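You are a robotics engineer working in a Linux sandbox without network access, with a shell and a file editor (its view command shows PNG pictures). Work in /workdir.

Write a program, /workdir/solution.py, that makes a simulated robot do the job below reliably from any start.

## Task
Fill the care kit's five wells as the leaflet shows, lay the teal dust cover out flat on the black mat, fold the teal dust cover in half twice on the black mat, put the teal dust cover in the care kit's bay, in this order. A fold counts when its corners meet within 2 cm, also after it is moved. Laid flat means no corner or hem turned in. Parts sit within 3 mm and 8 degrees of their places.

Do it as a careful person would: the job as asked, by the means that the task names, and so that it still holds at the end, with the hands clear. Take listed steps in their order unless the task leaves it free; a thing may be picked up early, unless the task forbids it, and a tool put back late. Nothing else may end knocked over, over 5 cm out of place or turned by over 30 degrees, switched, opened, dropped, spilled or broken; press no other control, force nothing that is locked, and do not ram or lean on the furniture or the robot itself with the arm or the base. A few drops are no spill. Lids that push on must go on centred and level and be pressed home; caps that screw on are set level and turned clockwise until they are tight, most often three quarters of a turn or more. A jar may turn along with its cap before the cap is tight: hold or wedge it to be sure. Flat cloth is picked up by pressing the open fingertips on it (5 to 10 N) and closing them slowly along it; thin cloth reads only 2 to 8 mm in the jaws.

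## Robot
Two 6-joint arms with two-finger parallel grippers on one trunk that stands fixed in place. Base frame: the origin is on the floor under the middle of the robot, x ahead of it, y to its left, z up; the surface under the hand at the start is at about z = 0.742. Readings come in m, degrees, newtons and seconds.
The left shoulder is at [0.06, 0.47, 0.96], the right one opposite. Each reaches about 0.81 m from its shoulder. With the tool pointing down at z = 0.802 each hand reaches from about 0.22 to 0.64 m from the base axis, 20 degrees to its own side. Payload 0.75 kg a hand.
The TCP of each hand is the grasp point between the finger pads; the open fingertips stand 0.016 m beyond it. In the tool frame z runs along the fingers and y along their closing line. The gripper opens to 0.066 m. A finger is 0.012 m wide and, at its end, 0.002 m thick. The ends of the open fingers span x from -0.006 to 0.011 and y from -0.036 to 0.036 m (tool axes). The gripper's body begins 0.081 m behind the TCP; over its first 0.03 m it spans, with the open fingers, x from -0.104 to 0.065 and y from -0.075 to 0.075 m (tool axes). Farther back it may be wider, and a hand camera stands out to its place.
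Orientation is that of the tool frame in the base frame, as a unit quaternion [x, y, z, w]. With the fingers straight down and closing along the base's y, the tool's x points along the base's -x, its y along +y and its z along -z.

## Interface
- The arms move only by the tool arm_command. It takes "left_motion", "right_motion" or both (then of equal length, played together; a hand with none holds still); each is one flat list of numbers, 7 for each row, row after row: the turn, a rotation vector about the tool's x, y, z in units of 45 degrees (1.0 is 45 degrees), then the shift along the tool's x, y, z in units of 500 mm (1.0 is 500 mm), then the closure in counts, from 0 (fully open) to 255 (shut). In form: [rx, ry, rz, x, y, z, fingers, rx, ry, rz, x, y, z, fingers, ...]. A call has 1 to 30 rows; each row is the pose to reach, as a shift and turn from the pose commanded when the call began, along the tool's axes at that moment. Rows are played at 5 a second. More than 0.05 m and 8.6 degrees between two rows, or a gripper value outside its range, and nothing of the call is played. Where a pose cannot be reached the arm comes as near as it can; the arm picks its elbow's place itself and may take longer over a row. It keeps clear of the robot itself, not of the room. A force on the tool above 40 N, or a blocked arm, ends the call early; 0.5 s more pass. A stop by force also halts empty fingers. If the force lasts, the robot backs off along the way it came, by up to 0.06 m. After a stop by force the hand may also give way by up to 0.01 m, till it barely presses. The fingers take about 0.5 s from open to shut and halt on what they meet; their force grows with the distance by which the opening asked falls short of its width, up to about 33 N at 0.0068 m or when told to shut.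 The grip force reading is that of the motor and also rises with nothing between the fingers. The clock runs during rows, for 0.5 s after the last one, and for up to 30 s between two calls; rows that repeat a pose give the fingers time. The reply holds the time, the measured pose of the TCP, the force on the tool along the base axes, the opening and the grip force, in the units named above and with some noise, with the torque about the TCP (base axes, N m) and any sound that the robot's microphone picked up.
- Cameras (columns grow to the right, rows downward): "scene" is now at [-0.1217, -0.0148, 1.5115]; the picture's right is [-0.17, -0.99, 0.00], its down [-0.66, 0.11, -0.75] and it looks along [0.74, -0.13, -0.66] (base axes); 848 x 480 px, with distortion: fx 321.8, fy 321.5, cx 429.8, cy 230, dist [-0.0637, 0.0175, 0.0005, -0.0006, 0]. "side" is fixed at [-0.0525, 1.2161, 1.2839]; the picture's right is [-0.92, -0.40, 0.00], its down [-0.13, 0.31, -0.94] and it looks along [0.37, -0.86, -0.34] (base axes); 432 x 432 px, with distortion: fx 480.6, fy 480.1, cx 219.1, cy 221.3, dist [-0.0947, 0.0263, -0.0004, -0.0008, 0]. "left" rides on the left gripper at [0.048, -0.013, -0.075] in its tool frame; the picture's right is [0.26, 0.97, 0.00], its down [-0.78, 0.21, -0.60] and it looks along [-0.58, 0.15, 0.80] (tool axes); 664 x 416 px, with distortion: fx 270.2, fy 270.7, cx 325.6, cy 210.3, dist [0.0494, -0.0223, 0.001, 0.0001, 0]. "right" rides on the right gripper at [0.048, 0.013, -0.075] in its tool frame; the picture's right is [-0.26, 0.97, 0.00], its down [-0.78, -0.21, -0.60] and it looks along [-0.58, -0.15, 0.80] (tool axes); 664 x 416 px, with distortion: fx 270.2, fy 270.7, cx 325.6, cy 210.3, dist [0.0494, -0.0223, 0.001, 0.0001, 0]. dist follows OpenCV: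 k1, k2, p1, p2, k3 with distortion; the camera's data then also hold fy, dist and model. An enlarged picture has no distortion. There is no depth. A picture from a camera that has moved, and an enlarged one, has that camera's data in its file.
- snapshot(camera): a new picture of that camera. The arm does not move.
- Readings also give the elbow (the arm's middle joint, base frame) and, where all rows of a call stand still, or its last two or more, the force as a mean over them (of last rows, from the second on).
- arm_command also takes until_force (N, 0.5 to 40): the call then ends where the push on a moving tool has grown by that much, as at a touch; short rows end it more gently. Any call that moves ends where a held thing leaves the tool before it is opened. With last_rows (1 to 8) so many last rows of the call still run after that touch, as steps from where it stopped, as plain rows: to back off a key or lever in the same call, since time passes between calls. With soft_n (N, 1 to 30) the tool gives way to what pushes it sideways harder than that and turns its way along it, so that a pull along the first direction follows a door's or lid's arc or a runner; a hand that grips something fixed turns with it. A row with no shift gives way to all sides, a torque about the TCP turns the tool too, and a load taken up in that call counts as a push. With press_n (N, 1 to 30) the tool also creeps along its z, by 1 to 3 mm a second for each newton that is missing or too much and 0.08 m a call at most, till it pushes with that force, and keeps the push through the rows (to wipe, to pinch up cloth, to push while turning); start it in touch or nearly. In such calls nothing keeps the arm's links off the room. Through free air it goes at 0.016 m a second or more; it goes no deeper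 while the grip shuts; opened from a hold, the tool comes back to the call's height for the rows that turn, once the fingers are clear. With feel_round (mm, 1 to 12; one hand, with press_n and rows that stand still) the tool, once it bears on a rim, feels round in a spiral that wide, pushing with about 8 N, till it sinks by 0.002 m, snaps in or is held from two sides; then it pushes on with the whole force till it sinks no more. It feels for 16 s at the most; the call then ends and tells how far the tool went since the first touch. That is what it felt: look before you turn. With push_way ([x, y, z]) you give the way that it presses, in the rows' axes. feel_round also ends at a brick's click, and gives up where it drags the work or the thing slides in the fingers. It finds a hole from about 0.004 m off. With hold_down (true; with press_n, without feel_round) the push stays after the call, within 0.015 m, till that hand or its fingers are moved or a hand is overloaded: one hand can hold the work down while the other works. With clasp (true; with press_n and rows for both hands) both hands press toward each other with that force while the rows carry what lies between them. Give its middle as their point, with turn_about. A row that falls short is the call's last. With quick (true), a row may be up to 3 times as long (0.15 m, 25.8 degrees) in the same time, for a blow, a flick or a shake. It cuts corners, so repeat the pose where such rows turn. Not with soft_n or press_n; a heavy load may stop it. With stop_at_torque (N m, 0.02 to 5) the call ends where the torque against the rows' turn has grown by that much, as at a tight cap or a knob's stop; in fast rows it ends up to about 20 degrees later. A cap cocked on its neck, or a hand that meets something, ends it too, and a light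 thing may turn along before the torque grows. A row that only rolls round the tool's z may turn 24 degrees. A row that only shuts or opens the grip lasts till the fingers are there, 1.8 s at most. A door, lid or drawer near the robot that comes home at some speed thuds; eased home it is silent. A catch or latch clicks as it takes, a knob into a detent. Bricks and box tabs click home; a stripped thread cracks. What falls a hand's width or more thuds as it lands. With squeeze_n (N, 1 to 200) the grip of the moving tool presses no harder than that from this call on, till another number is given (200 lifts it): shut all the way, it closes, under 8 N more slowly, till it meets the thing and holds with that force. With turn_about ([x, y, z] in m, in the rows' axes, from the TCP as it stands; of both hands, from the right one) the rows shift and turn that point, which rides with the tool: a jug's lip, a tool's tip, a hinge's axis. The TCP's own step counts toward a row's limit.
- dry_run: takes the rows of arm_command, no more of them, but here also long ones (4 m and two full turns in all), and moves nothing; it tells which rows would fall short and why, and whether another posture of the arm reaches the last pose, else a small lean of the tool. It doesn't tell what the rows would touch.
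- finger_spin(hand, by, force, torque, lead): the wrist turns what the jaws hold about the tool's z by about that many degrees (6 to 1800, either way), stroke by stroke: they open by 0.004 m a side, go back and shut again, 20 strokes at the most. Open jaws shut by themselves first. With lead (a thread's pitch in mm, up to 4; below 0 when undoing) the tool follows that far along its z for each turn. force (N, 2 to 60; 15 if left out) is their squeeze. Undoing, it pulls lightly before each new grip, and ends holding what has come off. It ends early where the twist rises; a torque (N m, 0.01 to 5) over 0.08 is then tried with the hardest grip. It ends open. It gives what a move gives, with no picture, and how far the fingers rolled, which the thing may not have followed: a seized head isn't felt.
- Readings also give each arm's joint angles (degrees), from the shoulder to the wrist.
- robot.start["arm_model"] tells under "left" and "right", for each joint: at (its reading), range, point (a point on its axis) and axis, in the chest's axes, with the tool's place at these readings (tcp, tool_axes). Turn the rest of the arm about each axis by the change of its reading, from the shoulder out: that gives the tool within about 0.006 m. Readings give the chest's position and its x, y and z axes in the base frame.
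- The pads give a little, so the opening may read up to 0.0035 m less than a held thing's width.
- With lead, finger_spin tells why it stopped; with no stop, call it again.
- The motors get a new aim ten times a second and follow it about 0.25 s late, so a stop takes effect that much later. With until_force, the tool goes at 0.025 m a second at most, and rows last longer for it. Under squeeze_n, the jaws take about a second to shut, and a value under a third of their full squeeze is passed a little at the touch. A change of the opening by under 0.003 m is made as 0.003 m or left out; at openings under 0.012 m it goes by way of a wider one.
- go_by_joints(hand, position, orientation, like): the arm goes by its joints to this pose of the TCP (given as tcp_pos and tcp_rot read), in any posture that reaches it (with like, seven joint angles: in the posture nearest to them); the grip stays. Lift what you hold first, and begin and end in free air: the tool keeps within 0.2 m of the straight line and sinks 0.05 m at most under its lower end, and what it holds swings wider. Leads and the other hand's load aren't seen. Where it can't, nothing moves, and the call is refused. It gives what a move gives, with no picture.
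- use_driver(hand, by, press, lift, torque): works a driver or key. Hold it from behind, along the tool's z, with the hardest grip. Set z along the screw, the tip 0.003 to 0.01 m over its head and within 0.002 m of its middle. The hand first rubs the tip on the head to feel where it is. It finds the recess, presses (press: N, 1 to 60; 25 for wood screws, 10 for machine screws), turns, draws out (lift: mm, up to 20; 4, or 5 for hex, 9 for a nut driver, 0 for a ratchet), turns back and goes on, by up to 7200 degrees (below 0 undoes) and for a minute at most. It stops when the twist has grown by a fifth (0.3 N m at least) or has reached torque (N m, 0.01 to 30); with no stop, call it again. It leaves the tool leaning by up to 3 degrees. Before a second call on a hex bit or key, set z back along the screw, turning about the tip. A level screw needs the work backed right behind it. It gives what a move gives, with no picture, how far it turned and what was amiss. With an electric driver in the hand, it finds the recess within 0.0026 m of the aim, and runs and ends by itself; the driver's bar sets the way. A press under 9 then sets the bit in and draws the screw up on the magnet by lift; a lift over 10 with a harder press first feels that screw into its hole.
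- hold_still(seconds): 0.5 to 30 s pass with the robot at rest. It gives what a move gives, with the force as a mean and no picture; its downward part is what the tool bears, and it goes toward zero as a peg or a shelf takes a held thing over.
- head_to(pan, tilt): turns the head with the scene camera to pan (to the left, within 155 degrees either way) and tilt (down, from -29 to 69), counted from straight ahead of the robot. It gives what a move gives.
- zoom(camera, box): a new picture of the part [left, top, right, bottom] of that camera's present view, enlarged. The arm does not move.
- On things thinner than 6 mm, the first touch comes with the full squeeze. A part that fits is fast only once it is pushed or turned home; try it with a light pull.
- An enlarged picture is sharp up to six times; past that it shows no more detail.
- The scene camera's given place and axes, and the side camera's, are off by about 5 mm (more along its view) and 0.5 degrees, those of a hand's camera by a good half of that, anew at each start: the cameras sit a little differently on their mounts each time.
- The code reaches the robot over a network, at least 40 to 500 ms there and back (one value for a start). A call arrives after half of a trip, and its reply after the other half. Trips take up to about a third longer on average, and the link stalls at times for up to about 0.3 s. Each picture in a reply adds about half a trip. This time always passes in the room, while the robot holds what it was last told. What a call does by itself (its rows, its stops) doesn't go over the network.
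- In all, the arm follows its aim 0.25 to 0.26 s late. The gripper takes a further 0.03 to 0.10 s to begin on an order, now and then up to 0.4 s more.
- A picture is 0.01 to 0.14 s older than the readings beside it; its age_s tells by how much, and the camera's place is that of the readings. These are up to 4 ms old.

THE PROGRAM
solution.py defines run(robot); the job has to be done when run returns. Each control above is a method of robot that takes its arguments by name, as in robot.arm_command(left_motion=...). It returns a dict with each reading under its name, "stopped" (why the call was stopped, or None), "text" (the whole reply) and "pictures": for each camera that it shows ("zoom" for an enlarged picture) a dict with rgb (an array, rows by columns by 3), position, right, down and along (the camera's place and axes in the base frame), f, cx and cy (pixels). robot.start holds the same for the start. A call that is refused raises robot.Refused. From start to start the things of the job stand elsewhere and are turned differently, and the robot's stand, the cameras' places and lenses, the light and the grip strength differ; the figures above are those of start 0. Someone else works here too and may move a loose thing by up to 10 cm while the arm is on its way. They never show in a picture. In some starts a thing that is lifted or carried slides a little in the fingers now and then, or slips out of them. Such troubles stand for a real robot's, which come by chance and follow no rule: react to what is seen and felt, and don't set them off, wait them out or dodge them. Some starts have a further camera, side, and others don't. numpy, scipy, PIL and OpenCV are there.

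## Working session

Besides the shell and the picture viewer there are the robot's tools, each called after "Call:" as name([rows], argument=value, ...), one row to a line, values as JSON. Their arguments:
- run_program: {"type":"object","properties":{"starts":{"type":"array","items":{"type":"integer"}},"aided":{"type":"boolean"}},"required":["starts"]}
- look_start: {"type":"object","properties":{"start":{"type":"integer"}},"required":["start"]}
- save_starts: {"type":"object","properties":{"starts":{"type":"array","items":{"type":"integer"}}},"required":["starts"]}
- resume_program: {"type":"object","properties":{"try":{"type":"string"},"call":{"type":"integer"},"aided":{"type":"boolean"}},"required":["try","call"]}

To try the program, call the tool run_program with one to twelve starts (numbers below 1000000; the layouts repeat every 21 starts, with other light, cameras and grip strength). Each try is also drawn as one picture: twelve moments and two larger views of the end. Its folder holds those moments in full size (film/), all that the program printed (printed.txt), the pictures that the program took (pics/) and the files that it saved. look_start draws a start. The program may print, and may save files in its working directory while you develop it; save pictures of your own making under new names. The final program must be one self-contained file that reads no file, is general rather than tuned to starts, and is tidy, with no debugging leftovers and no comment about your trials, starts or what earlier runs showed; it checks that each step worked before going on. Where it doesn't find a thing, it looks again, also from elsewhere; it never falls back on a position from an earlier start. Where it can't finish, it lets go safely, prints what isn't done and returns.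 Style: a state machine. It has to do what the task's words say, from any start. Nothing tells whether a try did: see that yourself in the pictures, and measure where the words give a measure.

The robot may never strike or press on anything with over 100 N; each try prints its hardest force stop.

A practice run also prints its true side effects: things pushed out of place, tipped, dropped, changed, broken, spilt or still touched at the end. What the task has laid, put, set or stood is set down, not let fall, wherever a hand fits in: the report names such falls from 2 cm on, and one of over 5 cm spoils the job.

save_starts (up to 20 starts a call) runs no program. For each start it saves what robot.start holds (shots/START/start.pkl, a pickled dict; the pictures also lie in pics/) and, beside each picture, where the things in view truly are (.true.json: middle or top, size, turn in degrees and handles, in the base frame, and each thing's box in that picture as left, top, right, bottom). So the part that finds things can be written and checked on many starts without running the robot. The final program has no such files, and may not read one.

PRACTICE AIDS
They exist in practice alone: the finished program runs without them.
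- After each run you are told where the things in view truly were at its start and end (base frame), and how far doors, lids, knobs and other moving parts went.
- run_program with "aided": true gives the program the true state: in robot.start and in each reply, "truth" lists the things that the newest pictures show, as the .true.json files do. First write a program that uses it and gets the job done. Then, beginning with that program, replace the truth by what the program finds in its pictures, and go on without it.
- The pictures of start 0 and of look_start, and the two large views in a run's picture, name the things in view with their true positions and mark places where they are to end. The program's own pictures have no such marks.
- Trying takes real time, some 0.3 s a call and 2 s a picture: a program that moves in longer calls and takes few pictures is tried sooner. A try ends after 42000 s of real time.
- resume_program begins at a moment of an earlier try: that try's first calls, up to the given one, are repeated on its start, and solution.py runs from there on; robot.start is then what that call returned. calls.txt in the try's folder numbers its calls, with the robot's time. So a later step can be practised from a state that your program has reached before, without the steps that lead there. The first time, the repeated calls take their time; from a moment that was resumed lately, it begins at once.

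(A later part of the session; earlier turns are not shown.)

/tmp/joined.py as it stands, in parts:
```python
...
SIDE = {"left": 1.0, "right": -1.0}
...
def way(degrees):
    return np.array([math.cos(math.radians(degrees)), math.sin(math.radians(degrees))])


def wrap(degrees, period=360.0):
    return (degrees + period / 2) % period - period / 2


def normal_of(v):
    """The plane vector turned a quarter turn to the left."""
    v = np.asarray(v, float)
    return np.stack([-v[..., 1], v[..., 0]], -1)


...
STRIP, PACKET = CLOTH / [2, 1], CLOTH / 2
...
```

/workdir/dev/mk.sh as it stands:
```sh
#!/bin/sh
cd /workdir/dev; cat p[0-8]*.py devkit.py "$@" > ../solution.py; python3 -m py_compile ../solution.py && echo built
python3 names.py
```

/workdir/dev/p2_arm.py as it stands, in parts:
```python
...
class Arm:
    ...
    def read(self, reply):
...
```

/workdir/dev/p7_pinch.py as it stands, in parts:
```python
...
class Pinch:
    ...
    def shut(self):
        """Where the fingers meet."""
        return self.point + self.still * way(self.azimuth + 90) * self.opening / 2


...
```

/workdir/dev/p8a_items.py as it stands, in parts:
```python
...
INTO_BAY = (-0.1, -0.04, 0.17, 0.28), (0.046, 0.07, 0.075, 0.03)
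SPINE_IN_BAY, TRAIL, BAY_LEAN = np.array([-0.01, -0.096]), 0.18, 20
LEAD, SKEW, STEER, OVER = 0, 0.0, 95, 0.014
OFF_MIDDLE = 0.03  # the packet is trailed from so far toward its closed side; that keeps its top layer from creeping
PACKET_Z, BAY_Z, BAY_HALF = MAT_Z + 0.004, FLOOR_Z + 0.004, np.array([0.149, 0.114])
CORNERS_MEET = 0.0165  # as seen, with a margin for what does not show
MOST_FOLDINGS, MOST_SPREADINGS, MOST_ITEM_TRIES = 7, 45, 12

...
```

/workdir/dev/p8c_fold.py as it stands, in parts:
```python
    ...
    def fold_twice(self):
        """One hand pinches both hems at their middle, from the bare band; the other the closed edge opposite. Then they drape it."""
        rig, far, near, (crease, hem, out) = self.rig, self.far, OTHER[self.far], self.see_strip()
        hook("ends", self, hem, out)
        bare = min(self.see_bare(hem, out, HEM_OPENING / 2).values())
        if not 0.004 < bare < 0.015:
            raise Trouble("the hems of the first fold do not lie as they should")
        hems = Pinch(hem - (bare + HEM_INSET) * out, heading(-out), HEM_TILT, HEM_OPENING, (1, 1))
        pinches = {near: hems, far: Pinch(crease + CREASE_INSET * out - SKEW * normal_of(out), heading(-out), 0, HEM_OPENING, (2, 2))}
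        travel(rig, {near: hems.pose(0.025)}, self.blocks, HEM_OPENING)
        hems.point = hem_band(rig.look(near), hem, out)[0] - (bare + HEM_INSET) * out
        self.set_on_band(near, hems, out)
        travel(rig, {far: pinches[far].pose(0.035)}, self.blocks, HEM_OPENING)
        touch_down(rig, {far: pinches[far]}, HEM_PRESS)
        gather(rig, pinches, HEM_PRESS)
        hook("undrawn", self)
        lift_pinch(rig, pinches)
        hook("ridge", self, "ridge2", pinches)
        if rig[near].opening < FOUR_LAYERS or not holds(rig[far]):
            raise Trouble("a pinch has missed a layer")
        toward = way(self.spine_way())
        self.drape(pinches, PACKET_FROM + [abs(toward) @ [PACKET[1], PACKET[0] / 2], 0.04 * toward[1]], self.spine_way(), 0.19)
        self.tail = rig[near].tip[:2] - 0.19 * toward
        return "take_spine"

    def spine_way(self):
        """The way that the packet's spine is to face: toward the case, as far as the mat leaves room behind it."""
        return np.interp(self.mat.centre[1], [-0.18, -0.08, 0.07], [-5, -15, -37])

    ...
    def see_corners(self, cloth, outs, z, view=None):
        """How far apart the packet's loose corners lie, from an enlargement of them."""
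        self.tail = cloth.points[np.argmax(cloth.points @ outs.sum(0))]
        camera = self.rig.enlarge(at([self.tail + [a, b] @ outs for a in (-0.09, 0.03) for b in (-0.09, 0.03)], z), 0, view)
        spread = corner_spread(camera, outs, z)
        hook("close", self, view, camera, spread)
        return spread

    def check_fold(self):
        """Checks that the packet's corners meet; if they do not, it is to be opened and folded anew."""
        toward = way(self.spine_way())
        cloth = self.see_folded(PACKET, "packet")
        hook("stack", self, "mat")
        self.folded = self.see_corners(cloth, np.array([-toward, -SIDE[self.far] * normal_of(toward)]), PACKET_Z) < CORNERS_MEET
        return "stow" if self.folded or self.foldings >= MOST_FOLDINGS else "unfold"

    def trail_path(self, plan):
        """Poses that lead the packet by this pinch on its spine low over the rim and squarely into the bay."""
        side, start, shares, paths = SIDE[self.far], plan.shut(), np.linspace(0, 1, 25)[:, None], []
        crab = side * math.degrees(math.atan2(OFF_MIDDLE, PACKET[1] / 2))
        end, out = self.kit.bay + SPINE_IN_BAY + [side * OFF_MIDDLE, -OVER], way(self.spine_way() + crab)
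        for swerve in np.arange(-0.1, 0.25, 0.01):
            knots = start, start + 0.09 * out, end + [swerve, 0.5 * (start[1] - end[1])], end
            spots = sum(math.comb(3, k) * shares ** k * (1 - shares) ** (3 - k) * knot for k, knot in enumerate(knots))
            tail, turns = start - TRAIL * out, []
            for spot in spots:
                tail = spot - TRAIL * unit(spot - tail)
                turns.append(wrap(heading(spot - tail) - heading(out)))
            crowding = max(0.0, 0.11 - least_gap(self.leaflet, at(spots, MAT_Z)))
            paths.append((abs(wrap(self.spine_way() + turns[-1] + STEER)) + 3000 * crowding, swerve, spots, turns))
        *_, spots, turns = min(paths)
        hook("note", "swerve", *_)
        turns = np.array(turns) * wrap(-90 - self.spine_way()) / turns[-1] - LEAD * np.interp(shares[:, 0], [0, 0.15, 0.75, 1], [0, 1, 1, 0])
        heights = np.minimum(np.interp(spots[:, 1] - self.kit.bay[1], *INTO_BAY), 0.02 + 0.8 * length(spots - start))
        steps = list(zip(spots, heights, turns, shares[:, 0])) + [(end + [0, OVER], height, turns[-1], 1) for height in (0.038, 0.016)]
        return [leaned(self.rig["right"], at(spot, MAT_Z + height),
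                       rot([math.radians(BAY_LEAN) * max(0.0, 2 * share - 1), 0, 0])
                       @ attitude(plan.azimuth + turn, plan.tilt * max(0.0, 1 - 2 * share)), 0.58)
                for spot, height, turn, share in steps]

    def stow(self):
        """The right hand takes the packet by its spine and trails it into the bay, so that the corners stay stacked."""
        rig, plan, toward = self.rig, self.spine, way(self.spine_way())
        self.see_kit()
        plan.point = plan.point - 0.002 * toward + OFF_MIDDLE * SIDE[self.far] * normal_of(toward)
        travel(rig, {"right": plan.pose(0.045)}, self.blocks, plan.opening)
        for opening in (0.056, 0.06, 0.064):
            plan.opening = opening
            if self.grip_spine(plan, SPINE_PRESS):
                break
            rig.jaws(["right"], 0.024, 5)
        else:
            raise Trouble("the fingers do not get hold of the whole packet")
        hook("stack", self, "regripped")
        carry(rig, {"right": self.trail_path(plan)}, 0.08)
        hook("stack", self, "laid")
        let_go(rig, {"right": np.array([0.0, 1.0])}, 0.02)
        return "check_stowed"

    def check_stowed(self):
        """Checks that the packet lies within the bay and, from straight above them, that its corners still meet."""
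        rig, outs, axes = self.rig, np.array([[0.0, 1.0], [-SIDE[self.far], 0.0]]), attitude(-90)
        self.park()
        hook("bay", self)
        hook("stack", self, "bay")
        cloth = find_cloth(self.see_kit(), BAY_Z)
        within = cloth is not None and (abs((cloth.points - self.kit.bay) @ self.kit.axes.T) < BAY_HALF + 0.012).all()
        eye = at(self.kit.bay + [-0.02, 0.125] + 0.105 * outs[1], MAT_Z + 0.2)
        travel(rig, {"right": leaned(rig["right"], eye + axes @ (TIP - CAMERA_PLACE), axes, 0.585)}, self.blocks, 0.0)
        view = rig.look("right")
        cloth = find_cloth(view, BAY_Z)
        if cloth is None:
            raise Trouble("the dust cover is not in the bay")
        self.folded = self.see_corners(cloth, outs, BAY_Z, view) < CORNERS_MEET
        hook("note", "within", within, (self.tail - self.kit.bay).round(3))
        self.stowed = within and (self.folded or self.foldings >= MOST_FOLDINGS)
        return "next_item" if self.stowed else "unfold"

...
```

```bash
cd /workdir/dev
python3 - <<'E'
import re
p='p8a_items.py'; s=open(p).read()
s=s.replace('''SPINE_IN_BAY, TRAIL, BAY_LEAN = np.array([-0.01, -0.096]), 0.18, 20
LEAD, SKEW, STEER, OVER = 0, 0.0, 95, 0.014
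OFF_MIDDLE = 0.03  # the packet is trailed from so far toward its closed side; that keeps its top layer from creeping
''','''SPINE_IN_BAY, OVERSHOOT, TRAIL, BAY_LEAN = np.array([-0.01, -0.096]), 0.007, 0.18, 20
# By the hand that had the closed side: how far toward that side the packet is trailed from, and by how much the jaws
# turn ahead of the bend. With the closed side inside the bend, these keep the top layer from creeping.
OFF_MIDDLE, TURN_AHEAD = {"left": 0.0, "right": 0.03}, {"left": 0, "right": -15}
''')
s=s.replace('''CORNERS_MEET = 0.0165  # as seen, with a margin for what does not show
MOST_FOLDINGS, MOST_SPREADINGS, MOST_ITEM_TRIES = 7, 45, 12''','''CORNERS_MEET, UNSEEN = 0.02, 0.0035  # the latter: a margin for what a picture does not show
MOST_FOLDINGS, MOST_SPREADINGS, MOST_ITEM_TRIES = 9, 70, 12''')
open(p,'w').write(s)
p='p8c_fold.py'; s=open(p).read()
s=s.replace(' - SKEW * normal_of(out)','')
s=s.replace('''        side, start, shares, paths = SIDE[self.far], plan.shut(), np.linspace(0, 1, 25)[:, None], []
        crab = side * math.degrees(math.atan2(OFF_MIDDLE, PACKET[1] / 2))
        end, out = self.kit.bay + SPINE_IN_BAY + [side * OFF_MIDDLE, -OVER], way(self.spine_way() + crab)''','''        aside, start, shares, paths = SIDE[self.far] * OFF_MIDDLE[self.far], plan.shut(), np.linspace(0, 1, 25)[:, None], []
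        crab = math.degrees(math.atan2(aside, PACKET[1] / 2))
        end, out = self.kit.bay + SPINE_IN_BAY + [aside, -OVERSHOOT], way(self.spine_way() + crab)''')
s=s.replace('+ STEER))','+ 95))').replace('[0, OVER]','[0, OVERSHOOT]')
s=s.replace('''        turns = np.array(turns) * wrap(-90 - self.spine_way()) / turns[-1] - LEAD * np.interp(shares[:, 0], [0, 0.15, 0.75, 1], [0, 1, 1, 0])''','''        turns = np.array(turns) * wrap(-90 - self.spine_way()) / turns[-1]
        turns += TURN_LAG[self.far] * np.interp(shares[:, 0], [0, 0.15, 0.75, 1], [0, 1, 1, 0])''')
s=s.replace('OFF_MIDDLE * SIDE[self.far] * normal_of(toward)','OFF_MIDDLE[self.far] * SIDE[self.far] * normal_of(toward)')
s=s.replace('PACKET_Z) < CORNERS_MEET','PACKET_Z) < CORNERS_MEET - UNSEEN')
s=s.replace('''        self.folded = self.see_corners(cloth, outs, BAY_Z, view) < CORNERS_MEET
''','''        margin = np.interp(self.foldings, [1, MOST_FOLDINGS], [UNSEEN, 0.0])
        self.folded = self.see_corners(cloth, outs, BAY_Z, view) < CORNERS_MEET - margin
''')
open(p,'w').write(s)
p='p8a_items.py'; s=open(p).read()
s=s.replace('''# turn ahead of the bend.''','''# lag behind the bend.''').replace('TURN_AHEAD = {"left": 0.0, "right": 0.03}, {"left": 0, "right": -15}','TURN_LAG = {"left": 0.0, "right": 0.03}, {"left": 0, "right": 15}')
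open(p,'w').write(s)
E
cat exp64.py; grep -n "def drive" -A32 devkit.py hooksm.py | cut -c1-220; sed -n 85,375p p8a_items.py
```

```text
def run(robot):
    global JOB
    spy,job,rig=quick_setup(robot); JOB=job; PICS.clear()
    drive(job,job.kw['state'] if robot.start['t']>0 else 'next_item',900)
devkit.py:174:def drive(job,state,limit,until=()):
devkit.py-175-    global JOB; JOB=job; spy=job.rig.robot; import traceback; fails=collections.Counter()
devkit.py-176-    while state!='end' and state not in until and (spy.t<limit or state in('bare_hem','fold_twice','take_spine','check_fold','stow','check_stowed') or job.stowed):
devkit.py-177-        print('== STATE',state,spy.n,'t %.0f'%spy.t,time.strftime('%H:%M:%S')); ckpt(job,state=state)
devkit.py-178-        try: state=getattr(job,state)()
devkit.py-179-        except (Trouble,spy.Refused,ValueError,IndexError) as e:
devkit.py-180-            print('F SLIP' if isinstance(e,Slip) else 'F TROUBLE',state,e); fails[state]+=1
devkit.py-181-            if not isinstance(e,Trouble): print(traceback.format_exc())
devkit.py-182-            state=FALLBACKS[state] if fails[state]<6 else 'give_up'
devkit.py-183-        except Exception: print('F CRASH',traceback.format_exc()); break
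devkit.py-184-    print('== END',state,spy.n,spy.t); ckpt(job,state=state); return state
devkit.py-185-def clear_items(job):
devkit.py-186-    rig=job.rig; arm=rig['left']; c=job.mat.centre[1]; P=[]
devkit.py-187-    for k in range(5):
devkit.py-188-        t=item_truth(rig.robot,k)
devkit.py-189-        if t and t[0][1]<c+.42: P.append((np.array(t[0][:2]),ITEMS[k].radius))
devkit.py-190-    path=[]
devkit.py-191-    for p,r in sorted(P,key=lambda e:-e[0][1]):
devkit.py-192-        w=ITEMS[0].radius; a=p-[0,r+.018]; b=np.array([np.clip(p[0],.33,.66),c+.45])
devkit.py-193-        path+=[leaned(arm,at(s,z),attitude(-90,0),.58) for s,z in((a,.87),(a,.752),(b,.752),(b-[0,.02],.87))]
devkit.py-194-    if not path: return
devkit.py-195-    try:
devkit.py-196-        travel(rig,{'left':path[0]},job.blocks,.006)
devkit.py-197-        for i in range(0,len(path),4):
devkit.py-198-            if not rig.move({'left':path[i:i+4]},.22): rig.move({'left':[lifted(arm,arm.pose,.9)]})
devkit.py-199-    except Trouble as e: print('clear',e)
devkit.py-200-    job.park()
        return {name: self.rest_pose(name) for name in names if length(self.rig[name].pose[0] - self.rest_pose(name)[0]) > 0.04}

    def park(self, names=HANDS):
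        if self.resting(names):
            travel(self.rig, self.resting(names), self.blocks)

    # ------------------------------------------------------------ filling the wells

    def on_table(self, point):
        x, y = self.mat.local(point)
        return -0.24 < x < 0.42 and abs(y) < 0.7 and all(block.aside(np.asarray(point)) > 0 for block in self.leaflet)

    def base_at(self, point):
        """The height of what would bear a thing here; None off the table."""
        if not self.on_table(point):
            return None
        if self.kit.block.aside(point) < 0:
            return FLOOR_Z if (point[:2] - self.kit.centre) @ self.kit.axes[0] > 0.035 else WELL_Z + 0.002
        return MAT_Z if (abs(self.mat.local(point)) < MAT_HALF).all() else TABLE_Z

    def around(self, number):
        """All that stands on the table, but for this item and the case."""
        return self.leaflet + self.heap_block + [block_of(ITEMS[k], place) for k, place in self.places.items() if k != number]

    def screens(self, kit):
        return [hull_points(ITEMS[k], kit.seat(k), WELL_Z - FLOOR_Z + 0.004) for k in self.packed]

    def see_half(self, side):
        corners = self.mat.place([[x, side * y] for x in (-0.24, 0.27) for y in (-0.1, 0.66)])
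        return self.rig.enlarge(np.vstack([at(corners, TABLE_Z), at(corners, TABLE_Z + 0.08)]))

    def see_kit(self):
        """Finds the case; returns the picture that shows it."""
        for side in (-1, 1, -1):
            camera = self.see_half(side)
            for guess in filter(None, (find_kit(camera, self.on_table), self.kit)):
                kit, shares = fit_kit(camera, guess, self.screens(guess))
                if shares.sum() > 1.2:
                    self.kit = kit
                    hook("kit", self, camera, shares)
                    return camera
        raise Trouble("the care kit is not in sight")

    def seated(self, camera, number):
        item, seat = ITEMS[number], self.kit.seat(number)
        sighting = sight_near(camera, item, seat, 0.0)
        if sighting is None:
            return False
        place, share = fit_place(item, [sighting], seat, np.diag([0.0007, 0.0007, 0.01]))
        hook("seated", self, number, place.foot - seat.foot, share)
        shift = place.foot - seat.foot
        return share > (0.2 if number in self.packed else 0.3) and length(shift[:2]) < 0.005 and -0.014 < shift[2] < 0.007

    def see_table(self):
        """Finds the leaflet, the case, the containers and the heap of the dust cover."""
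        self.leaflet = self.leaflet or find_leaflet(self.rig.head, self.mat)
        cameras = [self.see_kit()]
        self.packed = {k for k in range(len(ITEMS)) if self.seated(cameras[0], k)}
        self.places = {k: self.kit.seat(k) for k in self.packed}
        if len(self.packed) < len(ITEMS):
            cameras.append(self.see_half(1))
            hook("left", self, cameras[1])
            self.see_items(cameras)
            heaps = [find_cloth(camera) for camera in cameras]
            self.heap_block = [Heap(heap) for heap in heaps if heap is not None]
        else:
            self.heap_block = []
        self.blocks = self.around(None) + [self.kit.block]

    def see_items(self, cameras):
        for k in set(range(len(ITEMS))) - set(self.places):
            fits = [fit for fit in (find_item(camera, ITEMS[k], self.base_at) for camera in cameras) if fit]
            if fits:
                self.places[k] = max(fits, key=lambda fit: fit[0])[1]
                hook("found", self, k, fits)

    def next_item(self):
        """Checks all five wells, and turns to the first container that is not in its own."""
        self.park()
        self.see_table()
        waiting = [k for k in range(len(ITEMS)) if k not in self.packed and self.tries[k] < MOST_ITEM_TRIES]
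        if not waiting:
            self.heap_block = []
            self.blocks = self.around(None) + [self.kit.block]
            return "report" if self.stowed else "inspect"
        self.number = min(waiting, key=lambda k: self.tries[k] // 3)
        self.tries[self.number] += 1
        return "plan_item" if self.number in self.places else "search"

    def search(self):
        """Looks for a container with the hand cameras, from above."""
        rig, (x, y) = self.rig, self.mat.centre
        for name, spot in (("left", (x - 0.1, y + 0.45)), ("left", (x + 0.05, y + 0.3)), ("left", (x, max(y, 0.0))),
                           ("right", (x, min(y, 0.0))), ("right", (x - 0.05, y - 0.4))):
            goal = leaned(rig[name], at(spot, 0.98), attitude(rig[name].bearing(spot), -10))
            travel(rig, {name: goal, **self.resting([OTHER[name]])}, self.blocks, FULL_OPENING)
            self.see_items([rig.look(name)])
            if self.number in self.places:
                return "plan_item"
        self.tries[self.number] += 3
        raise Trouble(f"the {ITEMS[self.number].name} is not in sight")

    def free_spots(self, item, blocks, cost):
        """Level places with room round them, the cheapest first."""
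        spots = Grid(self.mat.centre - [0.17, 0.25], self.mat.centre + [0.14, 0.58], 0.02).xy.reshape(-1, 2)
        room = np.min([block.aside(spots) for block in blocks], 0) - item.radius
        edge = abs((abs(self.mat.local(spots)) - MAT_HALF).max(1)) - item.radius
        costs = np.where((room > 0.025) & (edge > 0.006), cost(spots) + 40 * np.maximum(0.07 - room, 0), np.inf)
        return [at(spots[k], self.base_at(spots[k])) for k in np.argsort(costs)[:24] if costs[k] < np.inf]

    def moves(self):
        """Ways to get the container into its well or nearer to that, the most direct first."""
        item, place, seat = ITEMS[self.number], self.places[self.number], self.kit.seat(self.number)
        arms, others = list(self.rig.arms.values()), self.around(self.number)
        blocks = others + [self.kit.block] * bool(self.kit.block.aside(middle_of(item, place)) > 0)

        def stretch(spots):
            return sum(40 * np.maximum(length(spots - arm.shoulder[:2]) - 0.55, 0) for arm in arms) + 8 * abs(spots[:, 0] - 0.38)

        if stands(place):
            yield plan_move(arms, item, place, seat, others, True)
        for spot in self.free_spots(item, others + [self.kit.block], stretch):
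            move = length(spot - place.foot) > 0.03 and plan_move(arms, item, place, Place(spot, UP), blocks)
            if move and plan_move(arms, item, move.goal, seat, others, True):
                yield move
        near = self.free_spots(item, others + [self.kit.block],
                               lambda spots: 10 * length(spots - [0.38, np.clip(place.foot[1], -0.35, 0.45)]))[::3]
        for spot in near:
            yield plan_move(arms, item, place, Place(spot, UP), blocks)
        for spot, arm in itertools.product(near, arms):
            move = plan_move([arm], item, place, lying(item, spot, arm.bearing(spot) + 180, spot[2]), blocks)
            if move and plan_move(arms, item, move.goal, Place(spot, UP), others + [self.kit.block]):
                yield move

    def plan_item(self):
        moves = (move for move in self.moves() if move and (move.packs or not any(
            move.name == barred.name and length(move.goal.foot - barred.goal.foot) < 0.08 for barred in self.barred)))
        self.move = next(moves, None)
        if self.move is None:
            self.tries[self.number] += 3
            raise Trouble(f"no hand can take the {ITEMS[self.number].name} where it is")
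        hook("plan", self)
        return "grasp"

    def grasp(self):
        """Looks at the container again from just above, and takes it."""
        rig, move, item, place = self.rig, self.move, ITEMS[self.number], self.places[self.number]
        name, arm, opening = move.name, rig[move.name], clear_opening(item)
        upright_on_base = place.axis[2] > 0.999 and self.kit.block.aside(place.foot) > 0
        sightings = [] if upright_on_base else [sight_near(rig.enlarge(hull_points(item, place), 12), item, place, 0.01)]
        above = block_of(item, place).top + (0.015 if upright_on_base else 0.06)
        hover = lifted(arm, grip_pose(place, move.take, move.height, move.depth), above)
        self.blocks = self.around(None) + [self.kit.block]
        travel(rig, {name: hover, **self.resting([OTHER[name]])}, self.blocks, opening, 0.87)
        camera = rig.look(name)
        sightings.append(sight_near(camera, item, place, 0.01 if upright_on_base else 0.05))
        if None in sightings:
            raise Trouble(f"the {item.name} is no longer where it was")
        if upright_on_base:
            seen, share = fit_place(item, sightings, place, 0.01 * np.eye(3)[:2])
        else:
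            seen, share = fit_place(item, sightings, place, 0.02 * np.eye(3), 15 * np.eye(3))
        hook("grasp", self, camera, place, seen, share)
        if share < 0.3:
            raise Trouble(f"the {item.name} does not stand as it did")
        self.places[self.number] = seen
        if length(middle_of(item, seen) - middle_of(item, place)) > 0.01 or seen.axis @ place.axis < 0.985:
            self.tries[self.number] += 1
            return "plan_item" if self.tries[self.number] < MOST_ITEM_TRIES else "next_item"
        pose = grip_pose(seen, swing_onto(place.axis, seen.axis) @ move.take, move.height, move.depth)
        if not rig.move({name: [pose]}, 0.08):
            raise Trouble(f"the hand was stopped at the {item.name}")
        rig.settle({name: pose}, 0.0012, 2)
        for _ in range(2):
            if rig.jaws([name], 0.0, squeeze_n=SQUEEZE):
                break
        if not grips(arm, item):
            self.release(opening)
            raise Slip(f"the fingers missed the {item.name}")
        camera = rig.look(name)
        sighting = sight_near(camera, item, seen, 0.005)
        if upright_on_base and sighting is not None:
            seen = fit_place(item, [sighting], seen, 0.0004 * np.eye(3)[:2])[0]
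        self.load = Load(arm, item, seen, camera)
        hook("held", self, camera)
        return "deliver"

    def bring(self, place, axes):
        """Carries the load to this place in the air."""
        load, name = self.load, self.move.name
        goal = load.pose_for(place, axes)
        goal = leaned(load.arm, goal[0] + goal[1] @ TIP, goal[1], 0.587)
        postures = route(self.rig, {name: goal}, self.around(self.number) + [self.kit.block],
                         load.arm.tip[2] + np.arange(0.025, 0.2, 0.02), load.points)
        carry_along(self.rig, postures)
        if not load.held():
            raise Slip(f"the {load.item.name} has slipped")
        self.rig.arrive(postures)

    def deliver(self):
        """Carries the container to just above its goal, and looks how it sits in the hand."""
        move, load = self.move, self.load
        goal = self.kit.seat(self.number, WELL_Z + 0.032) if move.packs else Place(move.goal.foot + 0.02 * UP, move.goal.axis)
        self.bring(goal, move.put)
        camera = self.rig.look(move.name)
        hook("over", self, camera)
        load.review(camera)
        if not move.packs:
            return "set_down"
        grown = load.item._replace(radius=load.item.radius + 0.0015)
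        kit, shares = fit_kit(camera, self.kit, self.screens(self.kit) + [hull_points(grown, load.place, -0.002)])
        hook("wells", self, kit, shares)
        if shares[self.number] > 0.4 or shares.sum() > 0.8:
            self.kit = kit
            return "insert"
        self.tries[self.number] += 1
        self.bring(Place(self.places[self.number].foot + 0.02 * UP, UP), move.take)
        self.move = move._replace(goal=self.places[self.number], put=move.take, packs=False)
        return "set_down"

    def lower(self, place, rows):
        """Takes the load on to a place just below; returns by how much it stays above it."""
        rig, name = self.rig, self.move.name
        rig.send({name: rig.creep(name, self.load.pose_for(place, self.move.put), rows)})
        hook("lowered", self, place)
        if not self.load.held():
            raise Slip(f"the {self.load.item.name} has slipped")
        return self.load.place.foot[2] - place.foot[2]

    def release(self, opening):
        name, self.load = self.move.name, None
        self.rig.move({name: [self.rig[name].pose]}, opening=opening, squeeze_n=200)

    def set_down(self):
        goal = self.move.goal
        self.lower(Place(goal.foot + 0.006 * UP, goal.axis), 2)
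        for depth in (0.002, 0.005):
            if self.lower(Place(goal.foot - depth * UP, goal.axis), 2) > 0.0015:
                break
        seen = self.load.place
        self.places[self.number] = Place(at(seen.foot, goal.foot[2]), goal.axis)
        self.release(clear_opening(ITEMS[self.number]))
        return "plan_item" if stands(goal) and self.tries[self.number] == 1 else "next_item"

    def feel_for_well(self):
        """Lets the foot of the load circle on the rim till it sinks; True if it has."""
        rig, load, name = self.rig, self.load, self.move.name
        rig.move({name: [load.arm.pose]})
        rig.send({name: [np.r_[load.arm.aim, load.arm.grip]] * 3}, press_n=9, feel_round=4, push_way=(-load.axis).tolist())
        load.arm.aim, load.arm.adrift = load.arm.q - load.arm.play(load.arm.q)[0], True
        hook("felt", self)
        return not load.review(rig.look(name)) and load.place.foot[2] < WELL_Z - 0.003

    def insert(self):
        """Lowers the container into its well, feeling for it if it meets the rim, and presses it home."""
        rig, number, load, name = self.rig, self.number, self.load, self.move.name
        for height, rows in ((0.015, 3), (0.007, 2)):
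            self.lower(self.kit.seat(number, WELL_Z + height), rows)
        rig.settle({name: load.pose_for(self.kit.seat(number, WELL_Z + 0.005), self.move.put)}, 0.0008, 2)
        blocked = any(self.lower(self.kit.seat(number, WELL_Z - depth), 2) > 0.0027 for depth in (0.0, 0.0035, 0.008))
        if not blocked or self.feel_for_well():
            for depth in (0.002, 0.005):
                if self.lower(Place(at(load.place.foot, FLOOR_Z - depth), UP), 3) > 0.002:
                    break
            camera = rig.look(name)
            hook("home", self, camera)
            if not load.review(camera) and load.place.foot[2] < FLOOR_Z + 0.012:
                self.places[number] = self.kit.seat(number)
                self.packed.add(number)
                self.release(clear_opening(load.item, True))
                self.blocks = self.around(None) + [self.kit.block]
                return "next_item"
        self.tries[number] += 1
        if self.tries[number] >= MOST_ITEM_TRIES:
            raise Trouble(f"the {load.item.name} does not go into its well")
        return "deliver"

    def recover_item(self):
        """Puts back what the hand still holds, and starts on the container afresh."""
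        if self.load is not None and self.load.held():
            place = self.places[self.number]
            self.barred.append(self.move)
            self.bring(Place(place.foot + 0.02 * UP, place.axis), self.move.take)
            self.move = self.move._replace(goal=place, put=self.move.take, packs=False)
            self.set_down()
        elif self.load is not None:
            self.release(clear_opening(self.load.item))
            self.rig.wait(2.0)
        return "next_item"
```

```bash
cd /workdir/dev; grep -n "def quick_setup" -A22 devkit.py | cut -c1-200; sed -i 's/,900)/,1400)/' exp64.py; sed -i 's/fails\[state\]<6/fails[state]<MOST_FAILURES/' devkit.py; ./mk.sh hooksm.py exp64.py; timeout 500 python3 mock52.py "[0,2,4]" "Job.see_corners=lambda *a:0; Job.check_stowed=lambda s:None" | grep -v "^\[" | tail -12; df -h /workdir | tail -1
```

```text
55:def quick_setup(robot):
56-    if robot.start['t']>0: return resumed(robot)
57-    spy=Spy(robot); job=Job(spy); rig=job.rig; fn='/workdir/dev/cache/cal_%s.pkl'%start_key(robot)
58-    job.survey()
59-    if os.path.exists(fn): use_cal(job,fn)
60-    else:
61-        job.calibrate(); d={h:rig[h].fit for h in HANDS}; d['mat']=(job.mat.centre,job.mat.turn); d['head']=(rig.head_turn,rig.head_shift)
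62-        pickle.dump(d,open('cal_%s.pkl'%start_key(robot),'wb'))
63-    return spy,job,rig
64-def dev_blocks(job):
65-    c=job.mat.centre; job.kit=Kit([.3285,c[1]-.395],0)
66-    return [job.kit.block]+[block_of(ITEMS[k],job.kit.seat(k)) for k in range(5)]+(find_leaflet(job.rig.head,job.mat) or [Block(c+[.33,0.03],.85,half=(.1,.25)),Block(c+[.37,0.03],1.01,half=(.08,.25
67-def gaps(job,tag):
68-    t=job.rig.robot.thing('cover')
69-    if t is None: return print(tag,'no truth')
70-    C=np.array(t['own_corners']); D=length(C[:,None]-C[None]); P=length(C[:,None,:2]-C[None,:,:2])
71-    print('G %-9s n%d t%.0f top %.3f rel %s max %.0f plan %.0f sides %s w %s'%(tag,job.rig.robot.n,job.rig.robot.t,t['top_z'],np.round((C-np.r_[C[:,:2].mean(0),MAT_Z])*1e3).astype(int).tolist(),D.m
72-def mine(job):
73-    """true corners in the program's frame"""
74-    C=own(job.rig.robot); c=job.mat.centre[1]; c=min((.12,.07,-.08,-.18),key=lambda v:abs(v-c)); return np.c_[job.mat.place(C[:,:2]-[.48,c]),C[:,2]]
75-def frame(job,tag,origin=None,bay=False):
76-    if job.rig.robot.thing('cover') is None or job.along is None or tag in('ridge','hanging'): return
77-    C=mine(job); F=np.array([job.along,job.out]) if not(bay or tag=='laid') else np.array([[0,1],[-SIDE[job.turner],0]])
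built
undefined []
   fold_once t35 g54 b100 l str 0.586 q5 0.88 ln 10 r str 0.489 q5 0.70 ln 3
   bare_hem t55 g59 b70 l str 0.585 q5 1.05 ln 12 r str 0.467 q5 0.80 ln 1
   fold_twice t96 g23 b20 l str 0.584 q5 0.41 ln 36 r str 0.582 q5 1.05 ln 6
   leans [array([  3., -33.]), array([-0.,  0.])]
   ('swerve', np.float64(2.2411475876000964), np.float64(0.23999999999999985))
   ('handover', 0, 255.3476038499386, -28)
   take_spine t126 g35 b23 l str 0.582 q5 1.01 ln 36 r str 0.576 q5 0.82 ln 29
  packet on mat [ 0.0026 -0.0744]
   check_fold t131 g113 b100 l str 0.409 q5 1.55 ln 0 r str 0.571 q5 0.99 ln 29
   ('swerve', np.float64(3.284244814884431), np.float64(0.23999999999999985))
   stow t157 g10 b100 l str 0.409 q5 1.55 ln 0 r str 0.578 q5 0.64 ln 29
   check_stowed t157 g90 b100 l str 0.409 q5 1.55 ln 0 r str 0.438 q5 1.09 ln 20
/dev/vda        252G   61G   21G  75% /
```

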